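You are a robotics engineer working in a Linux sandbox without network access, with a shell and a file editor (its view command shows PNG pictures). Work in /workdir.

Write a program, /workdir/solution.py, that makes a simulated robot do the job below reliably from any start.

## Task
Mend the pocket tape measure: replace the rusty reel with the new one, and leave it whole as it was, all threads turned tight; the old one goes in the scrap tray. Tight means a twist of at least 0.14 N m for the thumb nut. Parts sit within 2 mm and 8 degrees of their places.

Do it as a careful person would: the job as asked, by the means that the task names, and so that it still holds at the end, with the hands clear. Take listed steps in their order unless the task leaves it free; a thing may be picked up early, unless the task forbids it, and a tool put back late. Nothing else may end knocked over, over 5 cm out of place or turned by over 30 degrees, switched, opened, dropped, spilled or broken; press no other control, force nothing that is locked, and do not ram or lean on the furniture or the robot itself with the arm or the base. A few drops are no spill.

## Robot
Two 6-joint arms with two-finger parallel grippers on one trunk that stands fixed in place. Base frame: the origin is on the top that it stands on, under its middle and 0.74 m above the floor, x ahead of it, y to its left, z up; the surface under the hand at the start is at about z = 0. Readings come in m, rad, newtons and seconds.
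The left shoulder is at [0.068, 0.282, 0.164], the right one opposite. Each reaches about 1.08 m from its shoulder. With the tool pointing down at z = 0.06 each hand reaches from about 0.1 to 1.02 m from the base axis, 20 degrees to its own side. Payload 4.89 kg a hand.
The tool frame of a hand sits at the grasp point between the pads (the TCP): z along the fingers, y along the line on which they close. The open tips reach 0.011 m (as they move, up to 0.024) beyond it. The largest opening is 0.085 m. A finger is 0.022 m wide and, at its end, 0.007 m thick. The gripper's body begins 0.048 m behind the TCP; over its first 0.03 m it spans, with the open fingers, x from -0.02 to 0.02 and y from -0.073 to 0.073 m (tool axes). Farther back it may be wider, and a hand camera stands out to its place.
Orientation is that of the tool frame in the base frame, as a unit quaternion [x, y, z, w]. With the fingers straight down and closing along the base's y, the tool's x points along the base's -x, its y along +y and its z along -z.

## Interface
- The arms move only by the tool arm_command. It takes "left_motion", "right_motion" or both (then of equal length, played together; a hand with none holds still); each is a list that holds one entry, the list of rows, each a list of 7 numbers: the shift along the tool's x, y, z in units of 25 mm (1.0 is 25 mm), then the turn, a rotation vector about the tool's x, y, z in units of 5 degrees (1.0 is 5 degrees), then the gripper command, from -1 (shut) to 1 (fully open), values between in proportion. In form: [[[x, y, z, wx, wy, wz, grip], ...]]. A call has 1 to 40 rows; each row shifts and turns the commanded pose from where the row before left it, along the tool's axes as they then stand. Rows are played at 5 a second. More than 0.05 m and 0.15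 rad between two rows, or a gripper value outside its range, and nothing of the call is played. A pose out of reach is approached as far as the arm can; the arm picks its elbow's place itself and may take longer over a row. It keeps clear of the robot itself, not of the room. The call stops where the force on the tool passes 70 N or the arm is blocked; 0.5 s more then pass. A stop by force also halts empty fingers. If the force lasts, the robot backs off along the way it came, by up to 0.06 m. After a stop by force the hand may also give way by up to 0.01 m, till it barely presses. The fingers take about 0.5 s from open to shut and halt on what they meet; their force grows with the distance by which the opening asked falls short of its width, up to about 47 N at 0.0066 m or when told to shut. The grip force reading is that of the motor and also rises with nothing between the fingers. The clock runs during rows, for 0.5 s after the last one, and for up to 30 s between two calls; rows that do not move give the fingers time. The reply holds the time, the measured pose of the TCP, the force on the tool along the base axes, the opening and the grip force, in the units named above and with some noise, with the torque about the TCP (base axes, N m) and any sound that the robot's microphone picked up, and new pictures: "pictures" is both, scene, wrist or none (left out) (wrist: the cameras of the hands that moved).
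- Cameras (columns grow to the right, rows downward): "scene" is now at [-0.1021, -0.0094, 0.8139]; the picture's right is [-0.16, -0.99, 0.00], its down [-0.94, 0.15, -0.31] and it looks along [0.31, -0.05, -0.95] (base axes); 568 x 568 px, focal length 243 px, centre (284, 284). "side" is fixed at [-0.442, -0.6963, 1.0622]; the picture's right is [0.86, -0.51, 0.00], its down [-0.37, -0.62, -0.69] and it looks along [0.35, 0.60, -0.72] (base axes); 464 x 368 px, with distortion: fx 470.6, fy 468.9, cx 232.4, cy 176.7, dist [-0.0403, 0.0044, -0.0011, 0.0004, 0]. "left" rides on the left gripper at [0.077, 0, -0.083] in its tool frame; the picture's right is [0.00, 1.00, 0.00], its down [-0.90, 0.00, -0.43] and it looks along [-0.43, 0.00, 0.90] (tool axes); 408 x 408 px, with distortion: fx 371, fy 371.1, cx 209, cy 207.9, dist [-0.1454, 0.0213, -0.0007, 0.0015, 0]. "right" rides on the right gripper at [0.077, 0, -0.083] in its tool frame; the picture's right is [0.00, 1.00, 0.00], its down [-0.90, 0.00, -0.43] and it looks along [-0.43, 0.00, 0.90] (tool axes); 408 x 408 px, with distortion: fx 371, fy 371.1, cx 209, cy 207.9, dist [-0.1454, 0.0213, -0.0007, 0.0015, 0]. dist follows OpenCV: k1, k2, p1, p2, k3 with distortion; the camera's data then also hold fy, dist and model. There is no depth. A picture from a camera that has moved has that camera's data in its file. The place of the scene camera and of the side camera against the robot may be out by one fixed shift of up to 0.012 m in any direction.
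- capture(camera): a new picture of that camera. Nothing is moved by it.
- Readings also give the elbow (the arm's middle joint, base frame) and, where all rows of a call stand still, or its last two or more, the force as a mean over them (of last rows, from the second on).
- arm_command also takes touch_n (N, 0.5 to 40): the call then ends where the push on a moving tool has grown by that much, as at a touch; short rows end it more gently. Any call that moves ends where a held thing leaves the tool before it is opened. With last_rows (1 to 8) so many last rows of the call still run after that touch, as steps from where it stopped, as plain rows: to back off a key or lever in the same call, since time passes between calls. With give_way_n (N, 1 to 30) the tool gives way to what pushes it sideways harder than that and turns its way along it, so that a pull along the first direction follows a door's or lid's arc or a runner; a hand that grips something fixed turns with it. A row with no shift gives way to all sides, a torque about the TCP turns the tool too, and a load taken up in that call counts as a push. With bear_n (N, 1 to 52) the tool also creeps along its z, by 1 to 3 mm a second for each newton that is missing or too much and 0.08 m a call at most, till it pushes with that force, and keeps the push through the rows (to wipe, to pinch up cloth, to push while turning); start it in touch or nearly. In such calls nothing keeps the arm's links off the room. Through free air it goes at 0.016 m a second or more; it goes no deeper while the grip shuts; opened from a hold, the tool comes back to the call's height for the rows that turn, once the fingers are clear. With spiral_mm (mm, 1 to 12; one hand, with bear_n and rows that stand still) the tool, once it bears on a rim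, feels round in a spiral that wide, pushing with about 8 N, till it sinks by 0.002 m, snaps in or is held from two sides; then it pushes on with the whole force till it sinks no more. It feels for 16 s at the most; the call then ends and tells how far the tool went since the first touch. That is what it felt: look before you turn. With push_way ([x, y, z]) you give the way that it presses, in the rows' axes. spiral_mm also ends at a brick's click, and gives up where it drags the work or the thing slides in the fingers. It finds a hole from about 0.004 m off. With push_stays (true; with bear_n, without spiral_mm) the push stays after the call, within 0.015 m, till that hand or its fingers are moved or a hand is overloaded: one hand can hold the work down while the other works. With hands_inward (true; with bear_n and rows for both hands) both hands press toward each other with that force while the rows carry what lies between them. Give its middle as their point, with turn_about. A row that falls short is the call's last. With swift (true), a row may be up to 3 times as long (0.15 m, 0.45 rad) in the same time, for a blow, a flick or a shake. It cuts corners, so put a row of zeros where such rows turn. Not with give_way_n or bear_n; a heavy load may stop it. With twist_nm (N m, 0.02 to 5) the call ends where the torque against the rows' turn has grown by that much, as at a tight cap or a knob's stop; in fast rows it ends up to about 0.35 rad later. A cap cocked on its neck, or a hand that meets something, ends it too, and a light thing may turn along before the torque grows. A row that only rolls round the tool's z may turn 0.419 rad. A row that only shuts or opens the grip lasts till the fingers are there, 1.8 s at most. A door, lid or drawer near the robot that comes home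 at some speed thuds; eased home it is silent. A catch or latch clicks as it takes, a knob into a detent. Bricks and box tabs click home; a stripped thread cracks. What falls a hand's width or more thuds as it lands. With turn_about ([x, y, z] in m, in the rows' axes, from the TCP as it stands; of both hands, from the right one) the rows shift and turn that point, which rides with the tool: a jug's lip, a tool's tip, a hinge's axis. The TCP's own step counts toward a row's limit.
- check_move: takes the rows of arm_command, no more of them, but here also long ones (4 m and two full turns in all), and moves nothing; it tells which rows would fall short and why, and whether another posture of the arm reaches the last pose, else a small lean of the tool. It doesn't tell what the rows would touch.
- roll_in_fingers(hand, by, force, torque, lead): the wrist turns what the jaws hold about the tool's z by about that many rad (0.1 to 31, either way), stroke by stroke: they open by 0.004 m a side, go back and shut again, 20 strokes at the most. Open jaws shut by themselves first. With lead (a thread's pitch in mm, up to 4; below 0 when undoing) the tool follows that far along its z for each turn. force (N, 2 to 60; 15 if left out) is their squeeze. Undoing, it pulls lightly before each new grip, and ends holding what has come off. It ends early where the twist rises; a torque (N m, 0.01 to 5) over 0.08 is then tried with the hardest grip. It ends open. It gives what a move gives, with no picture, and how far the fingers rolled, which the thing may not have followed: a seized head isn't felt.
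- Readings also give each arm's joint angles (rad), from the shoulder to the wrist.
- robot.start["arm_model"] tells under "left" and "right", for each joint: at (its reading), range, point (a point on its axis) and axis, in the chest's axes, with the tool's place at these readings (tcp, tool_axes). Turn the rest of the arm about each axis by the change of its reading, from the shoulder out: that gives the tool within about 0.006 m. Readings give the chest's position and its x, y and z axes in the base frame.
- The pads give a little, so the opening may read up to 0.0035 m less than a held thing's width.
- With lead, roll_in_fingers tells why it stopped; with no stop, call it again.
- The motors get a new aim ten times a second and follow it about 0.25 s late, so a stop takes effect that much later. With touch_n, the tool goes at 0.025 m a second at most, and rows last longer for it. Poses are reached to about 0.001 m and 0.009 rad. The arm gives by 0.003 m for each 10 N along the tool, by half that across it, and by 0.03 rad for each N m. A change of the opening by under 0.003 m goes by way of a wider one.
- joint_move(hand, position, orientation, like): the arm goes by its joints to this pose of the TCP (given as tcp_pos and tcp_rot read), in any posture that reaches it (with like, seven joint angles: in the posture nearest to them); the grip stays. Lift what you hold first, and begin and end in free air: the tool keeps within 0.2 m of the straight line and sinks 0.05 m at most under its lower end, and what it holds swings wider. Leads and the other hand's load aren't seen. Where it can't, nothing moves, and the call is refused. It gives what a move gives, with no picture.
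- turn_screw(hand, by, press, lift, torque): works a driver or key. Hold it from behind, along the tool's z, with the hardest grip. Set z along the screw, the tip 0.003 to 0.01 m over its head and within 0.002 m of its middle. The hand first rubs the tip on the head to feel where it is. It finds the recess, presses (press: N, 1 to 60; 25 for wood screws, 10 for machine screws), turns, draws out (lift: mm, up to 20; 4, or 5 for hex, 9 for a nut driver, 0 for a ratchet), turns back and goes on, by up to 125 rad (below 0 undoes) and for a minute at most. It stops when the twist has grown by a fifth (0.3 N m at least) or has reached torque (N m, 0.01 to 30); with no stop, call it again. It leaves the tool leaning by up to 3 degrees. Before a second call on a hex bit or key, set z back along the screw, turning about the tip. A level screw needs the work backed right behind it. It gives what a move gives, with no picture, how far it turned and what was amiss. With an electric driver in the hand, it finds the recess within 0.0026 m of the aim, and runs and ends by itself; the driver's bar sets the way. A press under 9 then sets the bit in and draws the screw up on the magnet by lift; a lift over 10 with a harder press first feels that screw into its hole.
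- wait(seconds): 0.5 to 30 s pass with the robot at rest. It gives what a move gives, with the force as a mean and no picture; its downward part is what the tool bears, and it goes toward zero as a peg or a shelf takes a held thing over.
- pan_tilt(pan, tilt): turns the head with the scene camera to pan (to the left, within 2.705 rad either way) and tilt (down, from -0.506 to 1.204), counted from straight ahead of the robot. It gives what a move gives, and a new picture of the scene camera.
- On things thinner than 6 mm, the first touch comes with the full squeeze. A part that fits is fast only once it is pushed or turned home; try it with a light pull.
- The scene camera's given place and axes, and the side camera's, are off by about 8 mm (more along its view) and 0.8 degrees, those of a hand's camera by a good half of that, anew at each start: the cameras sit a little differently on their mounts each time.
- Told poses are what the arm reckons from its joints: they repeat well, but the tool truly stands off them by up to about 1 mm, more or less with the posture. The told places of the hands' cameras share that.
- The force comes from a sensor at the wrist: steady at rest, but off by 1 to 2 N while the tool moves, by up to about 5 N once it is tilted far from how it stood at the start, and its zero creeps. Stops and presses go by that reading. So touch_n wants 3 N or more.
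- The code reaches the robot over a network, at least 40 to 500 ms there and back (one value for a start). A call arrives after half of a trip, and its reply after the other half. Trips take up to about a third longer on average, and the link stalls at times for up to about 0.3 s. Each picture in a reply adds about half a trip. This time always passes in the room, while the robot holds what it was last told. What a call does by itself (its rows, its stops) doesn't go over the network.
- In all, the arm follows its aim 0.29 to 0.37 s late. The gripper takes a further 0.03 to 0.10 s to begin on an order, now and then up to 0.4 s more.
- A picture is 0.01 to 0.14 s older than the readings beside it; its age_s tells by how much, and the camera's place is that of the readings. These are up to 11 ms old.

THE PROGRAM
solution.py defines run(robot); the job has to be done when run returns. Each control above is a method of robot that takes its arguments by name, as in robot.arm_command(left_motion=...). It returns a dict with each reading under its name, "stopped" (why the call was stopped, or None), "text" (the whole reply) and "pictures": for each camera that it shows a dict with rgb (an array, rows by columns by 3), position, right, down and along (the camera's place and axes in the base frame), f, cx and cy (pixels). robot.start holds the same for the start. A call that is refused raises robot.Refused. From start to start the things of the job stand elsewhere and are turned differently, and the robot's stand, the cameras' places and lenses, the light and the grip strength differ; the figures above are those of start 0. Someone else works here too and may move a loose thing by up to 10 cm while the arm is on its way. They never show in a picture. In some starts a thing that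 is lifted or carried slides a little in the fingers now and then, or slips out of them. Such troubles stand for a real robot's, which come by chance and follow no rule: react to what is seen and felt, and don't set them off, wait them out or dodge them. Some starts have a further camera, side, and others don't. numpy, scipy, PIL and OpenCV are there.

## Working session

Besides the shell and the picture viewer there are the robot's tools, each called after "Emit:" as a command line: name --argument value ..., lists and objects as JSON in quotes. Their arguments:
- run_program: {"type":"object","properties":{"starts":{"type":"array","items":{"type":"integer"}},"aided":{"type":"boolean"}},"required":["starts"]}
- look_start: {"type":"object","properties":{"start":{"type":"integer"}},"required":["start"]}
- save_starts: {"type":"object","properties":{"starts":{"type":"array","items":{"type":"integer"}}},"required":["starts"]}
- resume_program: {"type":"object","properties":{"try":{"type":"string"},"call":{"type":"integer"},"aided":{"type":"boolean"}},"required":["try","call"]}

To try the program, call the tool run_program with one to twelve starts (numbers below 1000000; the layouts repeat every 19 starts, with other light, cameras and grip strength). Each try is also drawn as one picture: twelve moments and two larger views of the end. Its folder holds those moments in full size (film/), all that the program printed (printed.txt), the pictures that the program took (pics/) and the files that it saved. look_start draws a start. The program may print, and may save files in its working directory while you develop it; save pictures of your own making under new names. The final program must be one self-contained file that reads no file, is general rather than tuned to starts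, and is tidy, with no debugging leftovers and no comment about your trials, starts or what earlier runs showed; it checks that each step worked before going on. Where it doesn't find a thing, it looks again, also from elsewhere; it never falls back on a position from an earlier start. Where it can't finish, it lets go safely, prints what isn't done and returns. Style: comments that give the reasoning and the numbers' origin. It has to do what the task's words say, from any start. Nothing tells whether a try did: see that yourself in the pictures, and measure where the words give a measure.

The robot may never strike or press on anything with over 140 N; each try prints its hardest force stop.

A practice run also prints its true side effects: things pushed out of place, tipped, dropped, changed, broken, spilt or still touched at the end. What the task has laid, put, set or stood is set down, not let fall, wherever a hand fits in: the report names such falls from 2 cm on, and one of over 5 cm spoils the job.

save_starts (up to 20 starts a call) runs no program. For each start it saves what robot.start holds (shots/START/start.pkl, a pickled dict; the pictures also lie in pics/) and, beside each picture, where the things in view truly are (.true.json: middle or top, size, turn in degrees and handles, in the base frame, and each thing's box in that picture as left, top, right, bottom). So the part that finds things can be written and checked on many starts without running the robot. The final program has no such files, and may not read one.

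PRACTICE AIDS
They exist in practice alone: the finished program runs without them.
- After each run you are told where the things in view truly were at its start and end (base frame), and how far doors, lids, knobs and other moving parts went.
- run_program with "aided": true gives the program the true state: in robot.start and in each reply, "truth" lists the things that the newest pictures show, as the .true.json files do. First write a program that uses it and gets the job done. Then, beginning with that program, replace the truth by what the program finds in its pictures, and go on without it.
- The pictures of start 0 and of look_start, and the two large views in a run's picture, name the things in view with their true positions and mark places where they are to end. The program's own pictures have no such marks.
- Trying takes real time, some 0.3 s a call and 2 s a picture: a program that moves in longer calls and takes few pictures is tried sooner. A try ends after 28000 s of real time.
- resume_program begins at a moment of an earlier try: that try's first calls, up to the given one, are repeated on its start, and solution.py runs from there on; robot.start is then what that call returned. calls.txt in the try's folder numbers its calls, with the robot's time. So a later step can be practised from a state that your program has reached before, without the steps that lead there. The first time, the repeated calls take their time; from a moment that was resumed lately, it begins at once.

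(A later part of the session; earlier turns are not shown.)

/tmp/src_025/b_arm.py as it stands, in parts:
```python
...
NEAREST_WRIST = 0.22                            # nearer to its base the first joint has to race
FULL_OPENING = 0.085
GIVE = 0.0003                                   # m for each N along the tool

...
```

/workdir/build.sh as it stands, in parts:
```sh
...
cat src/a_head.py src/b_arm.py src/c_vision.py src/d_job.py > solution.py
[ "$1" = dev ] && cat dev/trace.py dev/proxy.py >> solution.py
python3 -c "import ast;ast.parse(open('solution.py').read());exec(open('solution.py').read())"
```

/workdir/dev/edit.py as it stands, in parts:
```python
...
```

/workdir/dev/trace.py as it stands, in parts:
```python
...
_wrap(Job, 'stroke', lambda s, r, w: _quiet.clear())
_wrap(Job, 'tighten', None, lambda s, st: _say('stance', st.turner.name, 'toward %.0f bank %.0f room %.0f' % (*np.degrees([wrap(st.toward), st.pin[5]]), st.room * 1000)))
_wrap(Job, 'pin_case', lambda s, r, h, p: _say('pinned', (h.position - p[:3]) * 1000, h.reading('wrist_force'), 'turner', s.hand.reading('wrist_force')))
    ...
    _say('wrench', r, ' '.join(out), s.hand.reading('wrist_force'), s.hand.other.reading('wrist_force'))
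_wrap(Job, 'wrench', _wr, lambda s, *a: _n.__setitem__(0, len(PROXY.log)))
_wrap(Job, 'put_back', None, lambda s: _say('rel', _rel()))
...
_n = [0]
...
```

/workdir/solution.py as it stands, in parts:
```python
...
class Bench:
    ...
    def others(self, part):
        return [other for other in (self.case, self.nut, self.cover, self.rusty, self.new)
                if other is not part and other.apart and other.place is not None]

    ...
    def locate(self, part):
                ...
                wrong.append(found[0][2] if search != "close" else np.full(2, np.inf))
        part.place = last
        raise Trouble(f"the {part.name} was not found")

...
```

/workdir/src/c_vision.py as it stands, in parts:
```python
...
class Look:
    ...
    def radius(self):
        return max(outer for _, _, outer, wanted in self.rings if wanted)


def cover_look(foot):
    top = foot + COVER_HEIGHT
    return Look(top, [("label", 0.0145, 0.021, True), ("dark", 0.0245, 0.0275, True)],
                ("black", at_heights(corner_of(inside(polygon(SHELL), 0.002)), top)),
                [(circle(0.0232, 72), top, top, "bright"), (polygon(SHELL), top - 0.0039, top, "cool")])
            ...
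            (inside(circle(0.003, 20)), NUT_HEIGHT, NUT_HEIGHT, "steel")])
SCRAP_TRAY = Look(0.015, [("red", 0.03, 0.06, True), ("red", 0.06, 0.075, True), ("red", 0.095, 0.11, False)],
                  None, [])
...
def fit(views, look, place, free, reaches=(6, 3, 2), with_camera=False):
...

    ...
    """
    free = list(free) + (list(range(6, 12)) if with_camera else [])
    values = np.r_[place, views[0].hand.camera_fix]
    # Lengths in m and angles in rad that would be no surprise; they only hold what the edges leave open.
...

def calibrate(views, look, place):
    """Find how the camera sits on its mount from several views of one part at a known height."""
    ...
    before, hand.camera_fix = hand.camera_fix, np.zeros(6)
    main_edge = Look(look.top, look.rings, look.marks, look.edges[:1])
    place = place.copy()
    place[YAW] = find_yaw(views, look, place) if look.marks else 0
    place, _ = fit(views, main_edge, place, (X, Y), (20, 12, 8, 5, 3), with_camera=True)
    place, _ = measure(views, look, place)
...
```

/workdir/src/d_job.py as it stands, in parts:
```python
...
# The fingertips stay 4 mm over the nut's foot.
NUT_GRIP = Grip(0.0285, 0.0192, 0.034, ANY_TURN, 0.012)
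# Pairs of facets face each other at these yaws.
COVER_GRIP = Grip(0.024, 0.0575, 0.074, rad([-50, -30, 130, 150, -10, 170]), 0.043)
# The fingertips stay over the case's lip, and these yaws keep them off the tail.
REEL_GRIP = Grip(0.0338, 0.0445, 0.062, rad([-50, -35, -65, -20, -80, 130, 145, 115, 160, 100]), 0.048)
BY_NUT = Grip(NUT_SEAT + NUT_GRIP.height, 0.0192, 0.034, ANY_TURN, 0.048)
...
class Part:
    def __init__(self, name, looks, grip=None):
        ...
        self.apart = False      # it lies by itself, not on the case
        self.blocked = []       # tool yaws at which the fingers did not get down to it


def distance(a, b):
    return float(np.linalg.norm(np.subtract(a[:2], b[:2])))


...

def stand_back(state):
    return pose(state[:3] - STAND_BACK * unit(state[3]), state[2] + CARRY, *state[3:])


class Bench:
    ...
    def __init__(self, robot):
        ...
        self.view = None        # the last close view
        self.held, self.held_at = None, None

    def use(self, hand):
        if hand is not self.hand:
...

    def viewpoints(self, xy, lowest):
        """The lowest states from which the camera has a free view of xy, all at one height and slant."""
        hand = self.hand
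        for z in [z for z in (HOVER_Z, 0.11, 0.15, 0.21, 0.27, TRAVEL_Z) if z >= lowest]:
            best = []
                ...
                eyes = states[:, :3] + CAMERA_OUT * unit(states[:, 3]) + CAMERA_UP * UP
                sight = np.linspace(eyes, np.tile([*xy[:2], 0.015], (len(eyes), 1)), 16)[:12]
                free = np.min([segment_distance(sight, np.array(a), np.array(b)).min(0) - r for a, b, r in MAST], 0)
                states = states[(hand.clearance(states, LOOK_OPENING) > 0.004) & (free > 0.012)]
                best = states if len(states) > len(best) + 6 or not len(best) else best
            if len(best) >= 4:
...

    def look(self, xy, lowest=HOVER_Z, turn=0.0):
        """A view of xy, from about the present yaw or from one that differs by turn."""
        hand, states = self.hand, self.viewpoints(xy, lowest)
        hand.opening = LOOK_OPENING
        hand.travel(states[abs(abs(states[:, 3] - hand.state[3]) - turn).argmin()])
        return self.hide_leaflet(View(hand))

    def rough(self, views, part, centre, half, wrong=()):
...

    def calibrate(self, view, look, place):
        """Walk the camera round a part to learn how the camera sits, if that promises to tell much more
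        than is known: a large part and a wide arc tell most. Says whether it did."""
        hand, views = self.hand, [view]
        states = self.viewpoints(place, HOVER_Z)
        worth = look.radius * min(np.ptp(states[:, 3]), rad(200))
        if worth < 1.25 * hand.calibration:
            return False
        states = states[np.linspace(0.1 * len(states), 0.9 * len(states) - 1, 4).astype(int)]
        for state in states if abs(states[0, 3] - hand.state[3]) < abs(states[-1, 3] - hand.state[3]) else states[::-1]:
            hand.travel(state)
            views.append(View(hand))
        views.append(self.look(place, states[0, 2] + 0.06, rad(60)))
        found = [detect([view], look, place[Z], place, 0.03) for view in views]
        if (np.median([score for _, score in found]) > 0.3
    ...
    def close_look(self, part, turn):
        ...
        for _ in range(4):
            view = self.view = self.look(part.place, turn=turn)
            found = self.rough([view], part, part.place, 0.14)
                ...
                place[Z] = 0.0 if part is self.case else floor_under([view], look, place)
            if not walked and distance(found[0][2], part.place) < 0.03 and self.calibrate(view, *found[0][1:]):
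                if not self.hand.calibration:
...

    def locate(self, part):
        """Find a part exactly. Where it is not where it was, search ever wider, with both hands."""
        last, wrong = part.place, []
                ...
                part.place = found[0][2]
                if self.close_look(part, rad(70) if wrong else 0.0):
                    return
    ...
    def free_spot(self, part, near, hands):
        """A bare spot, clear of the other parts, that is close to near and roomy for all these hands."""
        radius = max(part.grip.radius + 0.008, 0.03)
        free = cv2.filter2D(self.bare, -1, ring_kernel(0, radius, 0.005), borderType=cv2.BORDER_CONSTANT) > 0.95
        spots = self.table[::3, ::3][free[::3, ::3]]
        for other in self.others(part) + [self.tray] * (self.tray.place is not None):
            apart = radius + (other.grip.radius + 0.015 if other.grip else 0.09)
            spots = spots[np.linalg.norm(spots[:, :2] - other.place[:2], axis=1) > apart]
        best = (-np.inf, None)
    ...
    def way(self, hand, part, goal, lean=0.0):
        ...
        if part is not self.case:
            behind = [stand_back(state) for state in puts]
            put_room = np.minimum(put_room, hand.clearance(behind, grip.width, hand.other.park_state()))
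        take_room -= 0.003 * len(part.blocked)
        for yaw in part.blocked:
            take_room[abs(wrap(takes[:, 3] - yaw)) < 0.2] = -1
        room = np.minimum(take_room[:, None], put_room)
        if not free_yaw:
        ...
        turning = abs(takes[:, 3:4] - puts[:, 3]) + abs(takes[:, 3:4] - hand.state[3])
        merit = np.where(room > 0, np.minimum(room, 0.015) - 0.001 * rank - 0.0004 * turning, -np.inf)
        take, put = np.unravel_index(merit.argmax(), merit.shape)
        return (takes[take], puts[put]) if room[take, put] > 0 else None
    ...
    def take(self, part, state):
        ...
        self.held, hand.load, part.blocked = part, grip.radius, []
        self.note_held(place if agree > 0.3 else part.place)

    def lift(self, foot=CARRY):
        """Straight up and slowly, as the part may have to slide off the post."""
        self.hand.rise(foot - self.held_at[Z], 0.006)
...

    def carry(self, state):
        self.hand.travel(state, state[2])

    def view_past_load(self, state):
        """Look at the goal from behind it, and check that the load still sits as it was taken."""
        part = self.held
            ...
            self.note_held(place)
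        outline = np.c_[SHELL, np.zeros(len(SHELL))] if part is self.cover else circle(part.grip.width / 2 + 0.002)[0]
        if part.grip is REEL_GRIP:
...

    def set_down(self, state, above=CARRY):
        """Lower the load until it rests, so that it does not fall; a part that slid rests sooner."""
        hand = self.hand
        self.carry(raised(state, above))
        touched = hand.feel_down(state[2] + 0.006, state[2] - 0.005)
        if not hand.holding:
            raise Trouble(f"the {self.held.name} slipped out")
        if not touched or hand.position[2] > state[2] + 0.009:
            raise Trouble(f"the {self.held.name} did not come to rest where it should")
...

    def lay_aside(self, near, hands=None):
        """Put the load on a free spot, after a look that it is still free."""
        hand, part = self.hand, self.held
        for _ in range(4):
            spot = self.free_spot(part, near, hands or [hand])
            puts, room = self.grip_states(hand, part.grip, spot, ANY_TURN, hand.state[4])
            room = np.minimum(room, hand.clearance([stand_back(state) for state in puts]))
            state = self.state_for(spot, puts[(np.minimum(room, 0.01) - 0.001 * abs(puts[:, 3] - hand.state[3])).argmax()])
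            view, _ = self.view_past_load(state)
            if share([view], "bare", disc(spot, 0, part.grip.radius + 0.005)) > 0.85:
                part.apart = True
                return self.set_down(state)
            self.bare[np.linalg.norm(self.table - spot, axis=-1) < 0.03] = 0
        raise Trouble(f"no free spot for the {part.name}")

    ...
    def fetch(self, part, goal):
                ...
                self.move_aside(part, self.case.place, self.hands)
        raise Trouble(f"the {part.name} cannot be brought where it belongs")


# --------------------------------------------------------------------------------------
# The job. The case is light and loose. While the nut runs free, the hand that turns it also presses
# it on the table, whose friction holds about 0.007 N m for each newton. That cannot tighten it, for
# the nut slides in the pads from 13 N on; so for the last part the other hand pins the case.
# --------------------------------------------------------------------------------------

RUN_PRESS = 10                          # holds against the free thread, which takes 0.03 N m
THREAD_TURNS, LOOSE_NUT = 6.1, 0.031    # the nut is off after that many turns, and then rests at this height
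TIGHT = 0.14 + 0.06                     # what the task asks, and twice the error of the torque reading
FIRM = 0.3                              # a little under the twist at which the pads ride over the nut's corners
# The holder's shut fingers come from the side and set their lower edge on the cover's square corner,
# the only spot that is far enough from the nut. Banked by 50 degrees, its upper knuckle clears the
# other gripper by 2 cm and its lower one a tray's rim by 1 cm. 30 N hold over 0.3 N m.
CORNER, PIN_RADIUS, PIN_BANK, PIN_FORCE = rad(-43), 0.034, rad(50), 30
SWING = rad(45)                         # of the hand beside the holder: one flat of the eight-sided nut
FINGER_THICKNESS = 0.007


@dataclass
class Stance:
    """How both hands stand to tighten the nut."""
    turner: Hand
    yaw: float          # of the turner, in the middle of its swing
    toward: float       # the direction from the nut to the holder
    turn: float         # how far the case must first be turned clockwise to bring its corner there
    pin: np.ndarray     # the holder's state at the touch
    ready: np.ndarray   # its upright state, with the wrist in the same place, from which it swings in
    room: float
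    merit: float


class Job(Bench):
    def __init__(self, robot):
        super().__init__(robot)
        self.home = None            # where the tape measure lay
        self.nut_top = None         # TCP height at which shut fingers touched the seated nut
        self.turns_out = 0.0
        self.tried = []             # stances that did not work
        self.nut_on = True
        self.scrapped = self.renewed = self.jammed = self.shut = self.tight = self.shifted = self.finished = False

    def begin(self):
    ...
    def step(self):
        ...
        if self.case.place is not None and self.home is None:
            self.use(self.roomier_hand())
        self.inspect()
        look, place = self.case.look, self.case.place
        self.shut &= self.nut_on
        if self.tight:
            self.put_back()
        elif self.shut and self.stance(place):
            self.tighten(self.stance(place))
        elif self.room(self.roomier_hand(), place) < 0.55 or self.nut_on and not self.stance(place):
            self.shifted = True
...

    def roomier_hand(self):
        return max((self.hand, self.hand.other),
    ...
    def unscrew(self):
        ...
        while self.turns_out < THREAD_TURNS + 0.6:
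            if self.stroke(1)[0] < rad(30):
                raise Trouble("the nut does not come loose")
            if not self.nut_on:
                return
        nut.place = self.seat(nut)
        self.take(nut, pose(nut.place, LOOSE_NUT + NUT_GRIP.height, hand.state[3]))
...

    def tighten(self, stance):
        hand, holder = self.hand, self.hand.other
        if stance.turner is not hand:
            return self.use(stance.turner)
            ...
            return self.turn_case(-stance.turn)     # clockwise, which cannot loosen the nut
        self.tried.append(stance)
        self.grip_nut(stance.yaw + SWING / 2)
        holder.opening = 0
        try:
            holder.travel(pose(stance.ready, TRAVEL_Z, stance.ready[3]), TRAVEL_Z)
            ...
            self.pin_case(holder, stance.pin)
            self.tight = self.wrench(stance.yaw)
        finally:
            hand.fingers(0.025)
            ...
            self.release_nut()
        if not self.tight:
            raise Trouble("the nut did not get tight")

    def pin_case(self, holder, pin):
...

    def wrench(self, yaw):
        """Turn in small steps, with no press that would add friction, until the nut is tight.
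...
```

View /tmp/m.png

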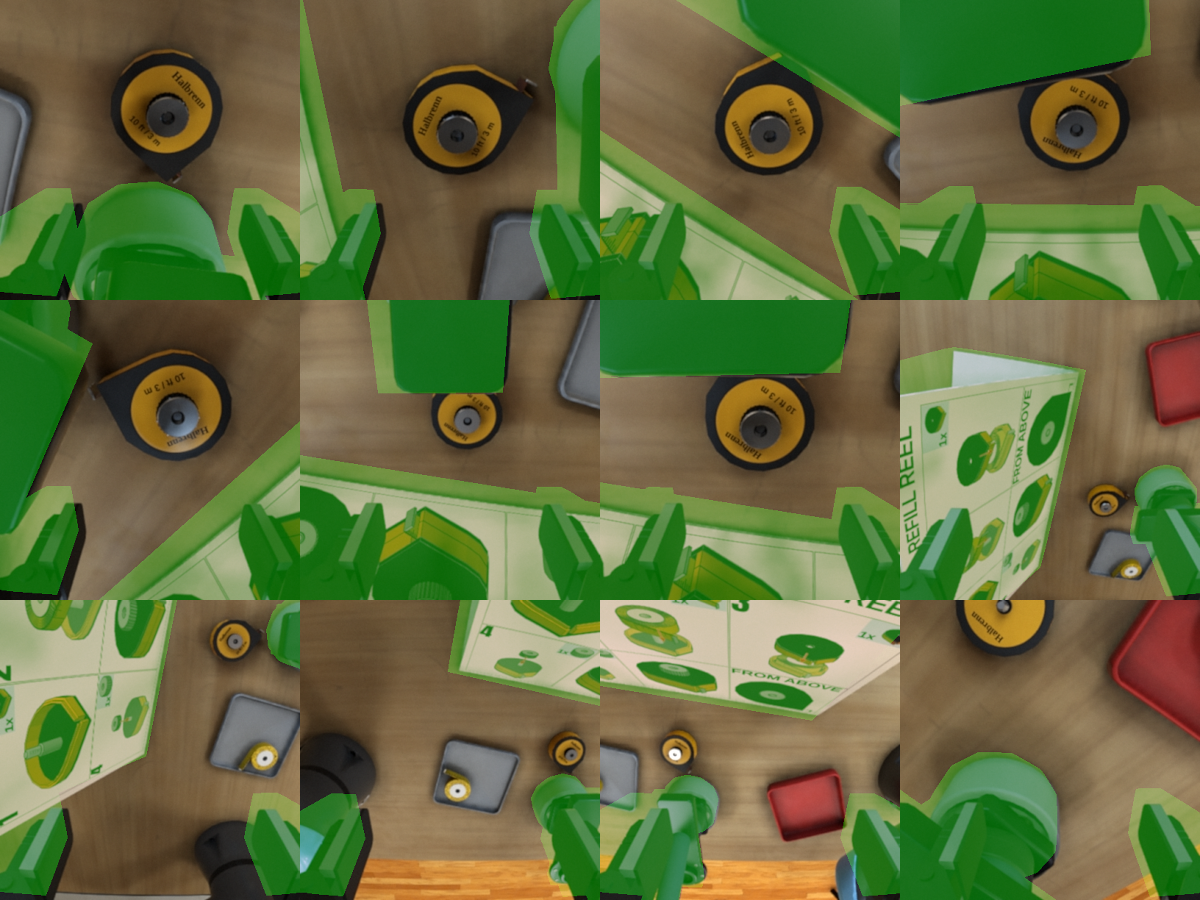

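```bash
cd /workdir; cat dev/feas2.py; python3 -c "
import pickle; L=pickle.load(open('dev/layouts.pkl','rb')); print(type(L),len(L)); k=list(L)[0] if isinstance(L,dict) else 0; print(L[k])"
```

```text
exec(open('/workdir/dev/feas.py').read().split("if __name__=='__main__':\n  B")[0])
for s in range(19):
    job=Job(types.SimpleNamespace(start=st)); T=LAY[s]; l=T['pocket tape measure leaflet']
    for h in job.hands: h.leaflet=np.array([l[0],l[1],rad(l[2])])
    c=T['tape measure case']; job.case.place=np.array([c[0],c[1],0,rad(c[2]),0,0]); job.hand=job.roomier_hand(); t0=time.time()
    S=job.stance(job.case.place); dt=time.time()-t0
    o='%d room %s hand %s'%(s,['%.2f'%job.room(h,job.case.place) for h in job.hands],job.hand.name)
    if S:
        o+=' -> %s toward %.0f bank %.0f room %.0f (%.2fs)'%(S.turner.name,*np.degrees([wrap(S.toward),S.pin[5]]),S.room*1000,dt)
        def put(h,state):
            h.aim,h.aim_axes=state[:3],tool_axes(state); j=np.zeros(7); j[6]=h.side*(state[3]-np.pi); h.readings[h.name+'_joint angles']=j; h.readings[h.name+'_width']=0.; h.opening=0
        put(S.turner,pose(c,BY_NUT.height,S.yaw+SWING/2)); H=S.turner.other; put(H,H.park_state()); t0=time.time()
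        try: o+=' path %d %.1fs'%(len(H.plan(pose(S.ready,TRAVEL_Z,S.ready[3]),TRAVEL_Z)),time.time()-t0)
        except Trouble: o+=' NO PATH %.1fs'%(time.time()-t0)
    print(o,flush=True)
<class 'dict'> 19
{'tape measure case': (0.111, 0.011, -125.0), 'new reel': (0.04, 0.202, 64.0), 'tape measure cover': (0.111, 0.011, -125.0), 'thumb nut': (0.112, 0.012, -125.0), 'scrap tray': (-0.006, -0.217, -73.0), 'pocket tape measure leaflet': (0.298, -0.026, -100.0), 'rusty reel': (0.105, 0.008, -125.0), 'refill tray': (0.049, 0.166, -103.0)}
```

```bash
cd /workdir; python3 - <<'E'
exec(open('/workdir/dev/edit.py').read())
# ---- vision
sub(C,'''SCRAP_TRAY = Look(''','''# A nut that fell may lie on anything, or on its knurled side.
FALLEN_NUT = Look(NUT_HEIGHT, [("dark", 0, 0.002, True), ("grey", 0.004, 0.009, True), ("black", 0.004, 0.009, False)],
                  None, NUT.edges)
NUT_ON_SIDE = Look(0.017, [("grey", 0, 0.005, True), ("black", 0, 0.005, False), ("grey", 0.014, 0.018, False)], None, [])
SCRAP_TRAY = Look(''')
sub(C,'''        return max(outer for _, _, outer, wanted in self.rings if wanted)
''','''        return max(outer for _, _, outer, wanted in self.rings if wanted)

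    @property
    def main_edge(self):
        """The look with only the round edge on its top, which needs no yaw."""
        return Look(self.top, self.rings, self.marks, self.edges[:1])
''')
sub(C,'''    main_edge = Look(look.top, look.rings, look.marks, look.edges[:1])
''','')
sub(C,'''fit(views, main_edge, place, (X, Y), (20''','''fit(views, look.main_edge, place, (X, Y), (20''')
sub(C,'''def calibrate(views, look, place):''','''def measure_askew(views, look, place):
    """From a rough place to a fine one with height and tilt; this takes views from several sides."""
    if look is NUT_ON_SIDE:
        # The knurls run along the axis, so the brightness changes across it.
        patch = ground(place, 0.004, 0.0004, place[Z] + look.top)
        slopes = [np.gradient(view.sample("bright", patch)) for view in views]
        doubled = np.concatenate([(along_x + 1j * along_y).ravel() ** 2 for along_x, along_y in slopes])
        return np.r_[place[:3], np.angle(-doubled.sum()) / 2, 0, 0], abs(doubled.sum()) / (abs(doubled).sum() + 1e-9)
    place, _ = fit(views, look.main_edge, place, (X, Y, Z, TILT_X, TILT_Y), (10, 8, 6, 4, 3, 2))
    return measure(views, look, place, range(6))


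def calibrate(views, look, place):''')

# ---- bench
sub(D,'''NUT_GRIP = Grip(0.0285, 0.0192, 0.034, ANY_TURN, 0.012)
''','''NUT_GRIP = Grip(0.0285, 0.0192, 0.034, ANY_TURN, 0.012)
# On its side it topples from 31 degrees on. The radius is the room that a hand leaning so far needs.
LYING_NUT_GRIP, TOPPLE = Grip(0.030, 0.0192, 0.034, rad([0, 180]), 0.04), rad(-48)
''')
sub(D,'''rad([-50, -30, 130, 150, -10, 170]), 0.043)''','''rad([-50, -30, 130, 150, -10, 170, -70, 110, -90, 90]), 0.043)''')
sub(D,'''rad([-50, -35, -65, -20, -80, 130, 145, 115, 160, 100]), 0.048)''','''rad([-50, -35, -65, -20, -85, 130, 145, 115, 160, 95, -5, 175]), 0.048)''')
sub(D,'''def stand_back(state):
    return pose(state[:3] - STAND_BACK * unit(state[3]), state[2] + CARRY, *state[3:])
''','''def stand_back(state, foot=0.0):
    """Where a load waits before it goes to this state, at which its foot is at that height."""
    return pose(state[:3] - STAND_BACK * unit(state[3]), state[2] - foot + CARRY, *state[3:])
''')
sub(D,'''        self.blocked = []       # tool yaws at which the fingers did not get down to it
''','''        self.blocked = []       # tool yaws at which the fingers did not get down to it

    def shunned(self, yaws):
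        """1 for a yaw that brings the fingers down where they were blocked, 0 for one square to that."""
        return sum(np.cos(yaws - yaw) ** 4 for yaw in self.blocked)
''')
sub(D,'''        self.held, self.held_at = None, None
''','''        self.held, self.held_at = None, None
        self.fallen = None      # a part that may not lie flat
''')
sub(D,'''    def viewpoints(self, xy, lowest):
        """The lowest states from which the camera has a free view of xy, all at one height and slant."""
        hand = self.hand
''','''    def viewpoints(self, xy, lowest, radius):
        """The lowest states from which the camera sees past the mast within radius of xy, at one height and slant."""
        hand, along = self.hand, np.linspace(0, 0.75, 12)[:, None]
''')
sub(D,'''                sight = np.linspace(eyes, np.tile([*xy[:2], 0.015], (len(eyes), 1)), 16)[:12]
                free = np.min([segment_distance(sight, np.array(a), np.array(b)).min(0) - r for a, b, r in MAST], 0)
                states = states[(hand.clearance(states, LOOK_OPENING) > 0.004) & (free > 0.012)]
''','''                sight = eyes + along[..., None] * ([*xy[:2], 0.015] - eyes)
                free = np.min([segment_distance(sight, np.array(a), np.array(b)) - r - along * radius
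                               for a, b, r in MAST], (0, 1))
                states = states[(hand.clearance(states, LOOK_OPENING) > 0.004) & (free > 0.006)]
''')
sub(D,'''    def look(self, xy, lowest=HOVER_Z, turn=0.0):
        """A view of xy, from about the present yaw or from one that differs by turn."""
        hand, states = self.hand, self.viewpoints(xy, lowest)
        hand.opening = LOOK_OPENING
        hand.travel(states[abs(abs(states[:, 3] - hand.state[3]) - turn).argmin()])
        return self.hide_leaflet(View(hand))
''','''    def look_from(self, state):
        self.hand.opening = LOOK_OPENING
        self.hand.travel(state)
        return self.hide_leaflet(View(self.hand))

    def look(self, xy, lowest=HOVER_Z, turn=0.0, radius=0.02):
        """A view of xy, from about the present yaw or from one that differs by turn."""
        states = self.viewpoints(xy, lowest, radius)
        return self.look_from(states[abs(abs(states[:, 3] - self.hand.state[3]) - turn).argmin()])

    def walk_round(self, states):
        """Four views spread over these viewpoints, from the nearer end on."""
        states = states[np.linspace(0.1 * len(states), 0.9 * len(states) - 1, 4).astype(int)]
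        first, last = abs(states[[0, -1], 3] - self.hand.state[3])
        return [self.look_from(state) for state in (states if first < last else states[::-1])]
''')
sub(D,'''    def calibrate(self, view, look, place):''','''    def calibrate(self, view, part, look, place):''')
sub(D,'''        hand, views = self.hand, [view]
        states = self.viewpoints(place, HOVER_Z)
''','''        hand, states = self.hand, self.viewpoints(place, HOVER_Z, part.grip.radius)
''')
sub(D,'''        states = states[np.linspace(0.1 * len(states), 0.9 * len(states) - 1, 4).astype(int)]
        for state in states if abs(states[0, 3] - hand.state[3]) < abs(states[-1, 3] - hand.state[3]) else states[::-1]:
            hand.travel(state)
            views.append(View(hand))
        views.append(self.look(place, states[0, 2] + 0.06, rad(60)))
''','''        views = [view, *self.walk_round(states), self.look(place, states[0, 2] + 0.06, rad(60), part.grip.radius)]
''')
sub(D,'''self.look(part.place, turn=turn)''','''self.look(part.place, HOVER_Z, turn, part.grip.radius)''')
sub(D,'''self.calibrate(view, *found[0][1:])''','''self.calibrate(view, part, *found[0][1:])''')
sub(D,'''    def locate(self, part):
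''','''    def look_round(self, part):
        """Measure a part that may lie askew or on top of another, following it if it lies off to a side."""
        for _ in range(2):
            views = self.walk_round(self.viewpoints(part.place, 0.11, part.grip.radius))
            # The hub of a reel is much like the nut.
            taken = [reel.place for reel in (self.rusty, self.new) if reel.apart and part is self.nut]
            found = [(*detect(views, look, foot, part.place, 0.1, taken), look)
                     for look in part.looks for foot in np.arange(0, CARRY, TRAY_FLOOR)]
            place, score, look = max(found, key=lambda f: f[1])
            if score < 0.12:
                return False
            moved = distance(place, part.place)
            part.place, agree = measure_askew(views, look, place)
            if moved < 0.04:
                part.look, self.view = look, views[-1]
                return agree > 0.35
        return False

    def locate(self, part):
''')
sub(D,'''                if self.close_look(part, rad(70) if wrong else 0.0):''','''                if self.look_round(part) if part is self.fallen else self.close_look(part, rad(70) if wrong else 0.0):''')
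sub(D,'''        radius = max(part.grip.radius + 0.008, 0.03)
        free = cv2.filter2D(self.bare, -1, ring_kernel(0, radius, 0.005), borderType=cv2.BORDER_CONSTANT) > 0.95
        spots = self.table[::3, ::3][free[::3, ::3]]
        for other in self.others(part) + [self.tray] * (self.tray.place is not None):
            apart = radius + (other.grip.radius + 0.015 if other.grip else 0.09)
''','''        # Up to 15 mm of a tray's shiny side mirror the wood.
        radius = max(part.grip.radius, 0.025) + 0.015
        free = cv2.filter2D(self.bare, -1, ring_kernel(0, radius, 0.005), borderType=cv2.BORDER_CONSTANT) > 0.99
        spots = self.table[::3, ::3][free[::3, ::3]]
        for other in self.others(part) + [self.tray] * (self.tray.place is not None):
            apart = radius + (other.grip.radius + 0.008 if other.grip else 0.082)
''')
sub(D,'''            behind = [stand_back(state) for state in puts]
            put_room = np.minimum(put_room, hand.clearance(behind, grip.width, hand.other.park_state()))
        take_room -= 0.003 * len(part.blocked)
        for yaw in part.blocked:
            take_room[abs(wrap(takes[:, 3] - yaw)) < 0.2] = -1
''','''            behind = [stand_back(state, goal[Z]) for state in puts]
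            put_room = np.minimum(put_room, hand.clearance(behind, grip.width, hand.other.park_state()))
        # What blocked the fingers may be the mast or the leaflet, nearer than was thought.
        take_room -= 0.003 * len(part.blocked)
''')
sub(D,'''        merit = np.where(room > 0, np.minimum(room, 0.015) - 0.001 * rank - 0.0004 * turning, -np.inf)
''','''        merit = np.minimum(room, 0.015) - 0.001 * rank - 0.0004 * turning - 0.03 * part.shunned(takes[:, 3:4])
        merit = np.where(room > 0, merit, -np.inf)
''')
sub(D,'''        self.note_held(place if agree > 0.3 else part.place)
''','''        self.note_held(place if agree > 0.3 else part.place)
        if part.place[Z] == 0:
            self.bare[np.linalg.norm(self.table - part.place[:3], axis=-1) < part.look.radius + 0.01] = 1
''')
sub(D,'''    def carry(self, state):
        self.hand.travel(state, state[2])
''','''    def carry(self, state):
        """To above this state, with the load at its carrying height."""
        height = CARRY - self.held_at[Z]
        self.hand.travel(pose(state, height, *state[3:]), height)
''')
sub(D,'''    def set_down(self, state, above=CARRY):
        """Lower the load until it rests, so that it does not fall; a part that slid rests sooner."""
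        hand = self.hand
        self.carry(raised(state, above))
''','''    def set_down(self, state):
        """Lower the load until it rests, so that it does not fall; a part that slid rests sooner."""
        hand = self.hand
        self.carry(state)
''')
sub(D,'''hand.position[2] > state[2] + 0.009:''','''hand.position[2] > state[2] + 0.012:''')
sub(D,'''    def lay_aside(self, near, hands=None):
        """Put the load on a free spot, after a look that it is still free."""
        hand, part = self.hand, self.held
        for _ in range(4):
            spot = self.free_spot(part, near, hands or [hand])
            puts, room = self.grip_states(hand, part.grip, spot, ANY_TURN, hand.state[4])
            room = np.minimum(room, hand.clearance([stand_back(state) for state in puts]))
            state = self.state_for(spot, puts[(np.minimum(room, 0.01) - 0.001 * abs(puts[:, 3] - hand.state[3])).argmax()])
            view, _ = self.view_past_load(state)
            if share([view], "bare", disc(spot, 0, part.grip.radius + 0.005)) > 0.85:
                part.apart = True
                return self.set_down(state)
            self.bare[np.linalg.norm(self.table - spot, axis=-1) < 0.03] = 0
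''','''    def lay_aside(self, near, hands=None, tip_by=0.0):
        """Put the load on a free spot, after a look that it is still free."""
        hand, part, lean = self.hand, self.held, self.hand.state[4] + tip_by
        for _ in range(6):
            spot = self.free_spot(part, near, hands or [hand])
            puts, room = self.grip_states(hand, part.grip, spot, ANY_TURN, lean)
            room = np.minimum(room, hand.clearance([stand_back(state) for state in puts]))
            if room.max() > 0:
                merit = np.minimum(room, 0.01) - 0.001 * abs(puts[:, 3] - hand.state[3]) - (room <= 0)
                state = self.state_for(spot, puts[merit.argmax()])
                view, _ = self.view_past_load(state)
                if share([view], "bare", disc(spot, 0, part.grip.radius + 0.005)) > 0.85:
                    part.apart = True
                    return self.set_down(state)
            self.bare[np.linalg.norm(self.table - spot, axis=-1) < 0.01] = 0
''')
sub(D,'''        raise Trouble(f"the {part.name} cannot be brought where it belongs")
''','''        raise Trouble(f"the {part.name} cannot be brought where it belongs")

    # ---- after a fall
    def askew_way(self, hand, part):
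        """(merit, state, state to come from) to take a part with the hand as askew as it, or as there is room for."""
        grip, place, ways = part.grip, part.place, [(-np.inf, None, None)]
        reach = tip_reach(grip.width)
        tip = to_base((grip.height - reach) * UP, place)
        for share_of_tilt in (1, 0.6, 0.3, 0):
            for upright in hand.in_range(place[YAW] + grip.turns, place):
                axes = tilt_of(share_of_tilt * place).as_matrix() @ tool_axes(pose(tip, 0, upright))
                yaw, lean, bank = wrap(Rotation.from_matrix(axes).as_euler("ZYX") - [upright, 0, np.pi])
                corner = tip[2] - abs(axes[2, :2]) @ [FINGER_WIDTH / 2, grip.opening / 2 + FINGER_THICKNESS]
                state = raised(np.r_[tip - reach * axes[:, 2], upright + yaw, lean, bank], max(0.002 - corner, 0))
                above = state - np.r_[0.045 * axes[:, 2], 0, 0, 0]
                room = hand.clearance(np.linspace(state, above, 3), grip.opening, hand.other.park_state()).min()
                amiss = np.linalg.norm(place[TILT_X:]) * (1 - share_of_tilt) + 0.5 * abs(bank)
                if room > 0:
                    ways.append((20 * min(room, 0.01) - amiss - part.shunned(state[3]), state, above))
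        return max(ways, key=lambda way: way[0])

    def pick_out(self, part):
        """Take a part that lies askew, on another or on its side, and lay it flat on the table."""
        hand, on_side = self.hand, part.look is NUT_ON_SIDE
        _, state, above = self.askew_way(hand, part)
        if state is None:
            self.use(hand.other)
            raise Trouble(f"the {hand.name} hand has no room to take the {part.name}")
        hand.opening = part.grip.opening
        hand.travel(above, 0.1)
        part.blocked.append(state[3])       # until it has worked
        hand.run(hand.line(state, 0.003) + hand.still(), touch_n=5)
        if np.linalg.norm(hand.position - state[:3]) > 0.004:
            hand.run(hand.line(above, 0.02))
            raise Trouble(f"the fingers did not get down to the {part.name}")
        hand.fingers(0)
        if abs(hand.width - part.grip.width) > 0.25 * part.grip.width:
            raise Trouble(f"the grip on the {part.name} failed")
        self.held, hand.load, part.blocked = part, part.grip.radius, []
        self.held_at = np.array([0, 0, -part.grip.height, wrap(part.place[YAW] - state[3])])
        self.lift(CARRY + part.look.radius * np.linalg.norm(part.place[TILT_X:]))
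        hand.travel(pose(hand.state, hand.state[2], hand.state[3]), hand.state[2])
        if on_side:     # it will hang 10 mm under its middle, which swings out with the lean
            self.held_at[:3] = (part.grip.height - 0.009) * tool_axes(pose((0, 0), 0, 0, TOPPLE))[:, 2] - 0.01 * UP
        self.lay_aside(part.place, tip_by=TOPPLE * on_side)
''')
sub(D,'''        outline = np.c_[SHELL, np.zeros(len(SHELL))] if part is self.cover else circle(part.grip.width / 2 + 0.002)[0]''','''        outline = np.c_[SHELL, np.zeros(len(SHELL))] if part is self.cover else circle(part.grip.width / 2 + 0.002, 16)[0]''')
sub(D,'''SWING = rad(45)                         # of the hand beside the holder: one flat of the eight-sided nut
FINGER_THICKNESS = 0.007
''','''SWING = rad(45)                         # of the hand beside the holder: one flat of the eight-sided nut
''')
sub(B,'''FULL_OPENING = 0.085
''','''FULL_OPENING, FINGER_WIDTH, FINGER_THICKNESS = 0.085, 0.022, 0.007
''')
sub(C,'''    free = list(free) + (list(range(6, 12)) if with_camera else [])
''','''    if not look.edges:
        return place, 0.0
    free = list(free) + (list(range(6, 12)) if with_camera else [])
''')

# ---- job
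sub(D,'''        self.scrapped = self.renewed = self.jammed = self.shut = self.tight = self.shifted = self.finished = False
''','''        self.stuck = False          # the nut is too tight for one hand to undo
        self.scrapped = self.renewed = self.jammed = self.shut = self.tight = self.shifted = self.finished = False
''')
sub(D,'''            self.use(self.roomier_hand())
        self.inspect()
''','''            self.use(self.roomier_hand())
        if self.fallen:
            return self.recover(self.fallen)
        self.inspect()
''')
sub(D,'''        elif self.shut and self.stance(place):
            self.tighten(self.stance(place))
''','''        elif (self.shut or self.stuck) and self.stance(place):
            self.use_both_hands(self.stance(place))
''')
sub(D,'''    def roomier_hand(self):''','''    def recover(self, part):
        """See how a fallen part lies, and put that right unless it lies flat and by itself."""
        if part is self.nut:
            part.looks = [FALLEN_NUT, NUT_ON_SIDE]
            self.inspect()
        if not (part is self.nut and self.nut_on):
            self.locate(part)
            on_side = part.look is NUT_ON_SIDE
            askew = part.look.radius * np.linalg.norm(part.place[TILT_X:]) > 0.002
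            in_case = part is not self.case and distance(part.place, self.case.place) < 0.02
            self.nut.grip = LYING_NUT_GRIP if on_side else NUT_GRIP
            if on_side or askew or in_case or part.place[Z] > TRAY_FLOOR + 0.003:
                return self.pick_out(part)
        self.fallen = None

    def roomier_hand(self):''')
sub(D,'''            if self.stroke(1)[0] < rad(30):
                raise Trouble("the nut does not come loose")
            if not self.nut_on:
                return
''','''            self.stuck = self.stroke(1)[0] < rad(30)
            if self.stuck or not self.nut_on:
                return
''')
sub(D,'''    def tighten(self, stance):
        hand, holder = self.hand, self.hand.other
''','''    def use_both_hands(self, stance):
        """Tighten the nut, or break it loose, while the other hand pins the case."""
        hand, holder = self.hand, self.hand.other
''')
sub(D,'''        self.tried.append(stance)
        self.grip_nut(stance.yaw + SWING / 2)
''','''        self.tried.append(stance)
        self.stuck = False
        self.grip_nut(stance.yaw + SWING / 2)
''')
sub(D,'''            self.tight = self.wrench(stance.yaw)
''','''            worked = self.tighten(stance.yaw) if self.shut else self.loosen(stance.yaw)
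            self.tight = worked and self.shut
''')
sub(D,'''        if not self.tight:
            raise Trouble("the nut did not get tight")
''','''        if not worked:
            raise Trouble("the nut did not get tight" if self.shut else "the nut did not come loose")
        self.tried.pop()
''')
sub(D,'''    def wrench(self, yaw):''','''    def loosen(self, yaw):
        """Two strokes take the nut well past the part of the thread that binds."""
        hand, pinned = self.hand, self.hand.other.push
        for _ in range(2):
            hand.fingers(0.025)
            hand.run(hand.roll(yaw - SWING / 2 - hand.state[3]))
            hand.fingers(0)
            if hand.run(hand.roll(SWING, SWING / 10)) or hand.other.push < 0.4 * pinned or not hand.holding:
                return False
        return True

    def tighten(self, yaw):''')
sub(D,'''        self.carry(pose(state, stand_back(state)[2] - seat[Z], state[3]))
''','''        self.carry(state)
''')
sub(D,'''            self.held.place, self.held.apart = self.held_place(), True
''','''            self.fallen, self.held.place, self.held.apart = self.held, self.held_place(), True
''')
E
grep -n "state\[4\]\|stand_back\|NUT\b" src/d_job.py
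```

```text
24:BY_NUT = Grip(NUT_SEAT + NUT_GRIP.height, 0.0192, 0.034, ANY_TURN, 0.048)
58:def stand_back(state, foot=0.0):
69:        self.case = Part("tape measure", [CLOSED_CASE], BY_NUT)
70:        self.nut = Part("thumb nut", [NUT], NUT_GRIP)
258:        behind = hand.clearance([stand_back(state) for state in states], 0.06, hand.other.park_state())
301:            behind = [stand_back(state, goal[Z]) for state in puts]
363:        self.carry(stand_back(state))
396:        hand, part, lean = self.hand, self.held, self.hand.state[4] + tip_by
400:            room = np.minimum(room, hand.clearance([stand_back(state) for state in puts]))
493:THREAD_TURNS, LOOSE_NUT = 6.1, 0.031    # the nut is off after that many turns, and then rests at this height
540:        self.case.grip = BY_NUT if self.nut_on else BY_POST
548:        foot = {self.nut: LOOSE_NUT, self.cover: CASE_RIM}.get(part, CASE_FLOOR)
586:            part.looks = [FALLEN_NUT, NUT_ON_SIDE]
606:        states = [pose(self.case.place, BY_NUT.height - 0.005, yaw) for yaw in yaws]
607:        yaws = longest_run(yaws, self.hand.column_clearance(states, BY_NUT.opening) > 0.002)
614:        state = pose(self.case.place, BY_NUT.height + 0.0005, yaw)
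615:        hand.opening = BY_NUT.opening
624:        if abs(hand.width - BY_NUT.width) > 0.003:
631:        hand.fingers(BY_NUT.opening)
684:        self.take(nut, pose(nut.place, LOOSE_NUT + NUT_GRIP.height, hand.state[3]))
729:            work = np.array([pose(place, BY_NUT.height, yaw) for yaw in turner.in_range(toward + np.pi, place)])
735:                room += [turner.clearance(swung, BY_NUT.opening, pins, True), turner.column_clearance(swung, BY_NUT.opening)]
```

```bash
cd /workdir; python3 - <<'E'
exec(open('/workdir/dev/edit.py').read())
sub(D,'''                if other is not part and other.apart and other.place is not None]''','''                if other not in (part, self.fallen) and other.apart and other.place is not None]''')
sub(D,'''            taken = [reel.place for reel in (self.rusty, self.new) if reel.apart and part is self.nut]''','''            taken = [other.place for other in self.others(part) if other.grip is REEL_GRIP and part is self.nut]''')
sub(D,'''        part.place = last
        raise Trouble(f"the {part.name} was not found")''','''        part.place, self.fallen = last, self.fallen or part
        raise Trouble(f"the {part.name} was not found")''')
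sub(D,'''        if part is self.nut:
            part.looks = [FALLEN_NUT, NUT_ON_SIDE]
            self.inspect()
        if not (part is self.nut and self.nut_on):
''','''        if part is self.nut:
            part.looks = [FALLEN_NUT, NUT_ON_SIDE]
            self.inspect()
            part.apart = not self.nut_on
        if part.apart:
''')
sub(D,'''                return self.pick_out(part)
        self.fallen = None
''','''                return self.pick_out(part)
        self.fallen, self.nut.looks = None, [NUT, FALLEN_NUT] if part is self.nut else self.nut.looks
''')
T='dev/trace.py'
sub(T,"_wrap(Job, 'tighten', None,","_wrap(Job, 'use_both_hands', None,")
sub(T,"_wrap(Job, 'wrench', _wr, lambda s, *a: _n.__setitem__(0, len(PROXY.log)))","""_wrap(Job, 'tighten', _wr, lambda s, *a: _n.__setitem__(0, len(PROXY.log)))
_wrap(Job, 'loosen', _wr, lambda s, *a: _n.__setitem__(0, len(PROXY.log)))
def _lr(s, r, p):
    t = PROXY.truth.get(TRUE.get(p.name, p.name)) or {}
    _say('round' if r else 'ROUND MISS', p.name, LOOKS[id(p.look)], _fm(p.place), 'tilt %.0f' % np.degrees(np.linalg.norm(p.place[4:])), '%.2f' % _fits[-1][1][1], 'true', t.get('centre'), t.get('yaw'), t.get('tilt'))
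_wrap(Bench, 'look_round', _lr)
_wrap(Bench, 'askew_way', lambda s, r, h, p: _say('askew way', None if r[1] is None else (r[1][:3] * 1000, np.degrees(r[1][3:])), '%.2f' % r[0]))""")
E
cat > dev/exp_drop.py <<'E'

# ---- experiment: drop loads on purpose at awkward places
_rng = np.random.default_rng(int(abs(hash(os.getcwd())) % 100000) if (os := __import__('os')) else 0)
_path, _left, _plan, JOB = [], {}, {}, []
_wrap(Job, '__init__', lambda s, r, robot: JOB.append(s))
_wrap(Hand, 'row', lambda s, r, *a, **k: _path.append(s.aim.copy()))
_hrun = Hand.run
def _near(job, p, kind, r):
    if kind == 'case': return distance(p, job.case.place) < r
    if kind == 'any': return _rng.random() < 0.15
    for n in ('scrap tray', 'refill tray'):
        t = PROXY.truth.get(n)
        if t:
            q = abs((np.r_[p[:2], 0] - np.r_[t['centre'][:2], 0]) @ spin(rad(t['yaw'])))[:2].max()
            if abs(q - 0.065) < r: return True
    return False
def _drun(self, rows, **o):
    path = _path[-len(rows):] if rows else []; del _path[:]
    job = JOB[0]; part = job.held
    if part and self.opening == 0 and not o and len(rows) > 2 and _left.setdefault(part.name, 1 if part is job.case else 2) > 0 and job.fallen is None:
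        if part.name not in _plan:
            kind = 'any' if part is job.case else _rng.choice(['case', 'rim']) if part.grip is REEL_GRIP else 'case'
            _plan[part.name] = (kind, _rng.uniform(0.008, 0.05) if kind == 'case' else 0.014)
        kind, r = _plan[part.name]
        ks = [k for k, p in enumerate(path) if p[2] + job.held_at[2] > 0.035 and _near(job, p, kind, r) and (kind != 'case' or distance(p, job.case.place) > 0.004)]
        if not ks and kind == 'case' and distance(path[0], path[-1]) > 0.02 and distance(path[-1], job.case.place) < 0.003: ks = [-9]
        if ks and _rng.random() < 0.7:
            _left[part.name] -= 1; del _plan[part.name]
            k = int(_rng.choice(ks))
            if k == -9:
                rows = [list(np.array(rows[0]) * ([(distance(self.position, job.case.place) - r) / np.linalg.norm(np.array(rows[0][:3]) * .025)] * 3 + [0, 0, 0, 1]))]
            else: rows = rows[:k + 1]
            g = 2 * (self.width + 0.014) / FULL_OPENING - 1
            _hrun(self, rows + [[0] * 6 + [-1]] * int(_rng.integers(0, 2)) + [[0] * 6 + [g]] * 3)
            self.aim, self.aim_axes = self.position, self.axes
            _hrun(self, self.still(4)); _say('DROP', part.name, kind, '%.0f' % (distance(self.position, job.case.place) * 1000), 'w%.1f' % (self.width * 1000))
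            return 'dropped'
    return _hrun(self, rows, **o)
Hand.run = _drun
E
cat src/*.py dev/trace.py dev/exp_drop.py dev/proxy.py > solution.py; python3 -c "exec(open('solution.py').read())"
cat > /tmp/a.py <<'E'
exec(open('/workdir/dev/feas.py').read().split("if __name__=='__main__':\n  B")[0])
for s in range(19):
    job=Job(types.SimpleNamespace(start=st)); T=LAY[s]; l=T['pocket tape measure leaflet']
    for h in job.hands: h.leaflet=np.array([l[0],l[1],rad(l[2])]); h.aim=h.park_state()[:3]; h.aim_axes=tool_axes(h.park_state())
    o='%2d'%s
    for n in('tape measure case','new reel'):
        for h in job.hands:
            job.hand=h
            for r in (0.008,0.048):
                try: v=job.viewpoints(np.array(T[n][:2]),HOVER_Z,r); o+=' %2d@%3d'%(len(v),v[0,2]*1000)
                except Trouble: o+='   none'
            o+=' |'
    print(o)
E
python3 /tmp/a.py
```

```text
 0 18@ 75  9@ 75 | 18@ 75  9@ 75 | 17@ 75 17@ 75 | 34@ 75 34@ 75 |
 1 34@ 75 34@ 75 | 34@ 75 34@ 75 | 34@ 75 34@ 75 | 34@ 75 34@ 75 |
 2 34@ 75 34@ 75 | 34@ 75 34@ 75 |  8@150  8@150 | 12@ 75 12@ 75 |
 3 24@ 75 19@ 75 | 27@ 75 21@ 75 |  8@110  8@110 | 29@ 75 29@ 75 |
 4 34@ 75 34@ 75 | 34@ 75 34@ 75 | 34@ 75 34@ 75 | 34@ 75 34@ 75 |
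 5 34@ 75 30@ 75 | 34@ 75 30@ 75 | 34@ 75 34@ 75 | 34@ 75 34@ 75 |
 6 34@ 75 34@ 75 | 34@ 75 34@ 75 | 34@ 75 34@ 75 | 34@ 75 34@ 75 |
 7 34@ 75 34@ 75 | 16@ 75 16@ 75 | 34@ 75 34@ 75 | 34@ 75 34@ 75 |
 8 34@ 75 34@ 75 | 34@ 75 34@ 75 |  8@150  8@150 | 28@ 75 28@ 75 |
 9 34@ 75 34@ 75 | 34@ 75 34@ 75 | 34@ 75 34@ 75 | 34@ 75 34@ 75 |
10 34@ 75 34@ 75 | 34@ 75 34@ 75 | 34@ 75 34@ 75 | 34@ 75 34@ 75 |
11 34@ 75 34@ 75 | 34@ 75 34@ 75 |  7@150  7@150 | 12@ 75 12@ 75 |
12 34@ 75 34@ 75 | 34@ 75 34@ 75 | 34@ 75 34@ 75 | 34@ 75 34@ 75 |
13 30@ 75 28@ 75 |  7@110  7@110 | 34@ 75 34@ 75 | 34@ 75 34@ 75 |
14 34@ 75 34@ 75 | 34@ 75 34@ 75 | 34@ 75 34@ 75 | 34@ 75 34@ 75 |
15 34@ 75 34@ 75 | 34@ 75 34@ 75 | 17@ 75 17@ 75 | 34@ 75 34@ 75 |
16 18@ 75  8@ 75 | 12@ 75 16@ 75 | 34@ 75 34@ 75 | 17@ 75 17@ 75 |
17 15@ 75 10@ 75 | 14@ 75 10@ 75 | 34@ 75 34@ 75 | 34@ 75 34@ 75 |
18 28@ 75 22@ 75 | 28@ 75 22@ 75 | 34@ 75 34@ 75 | 34@ 75 34@ 75 |
```

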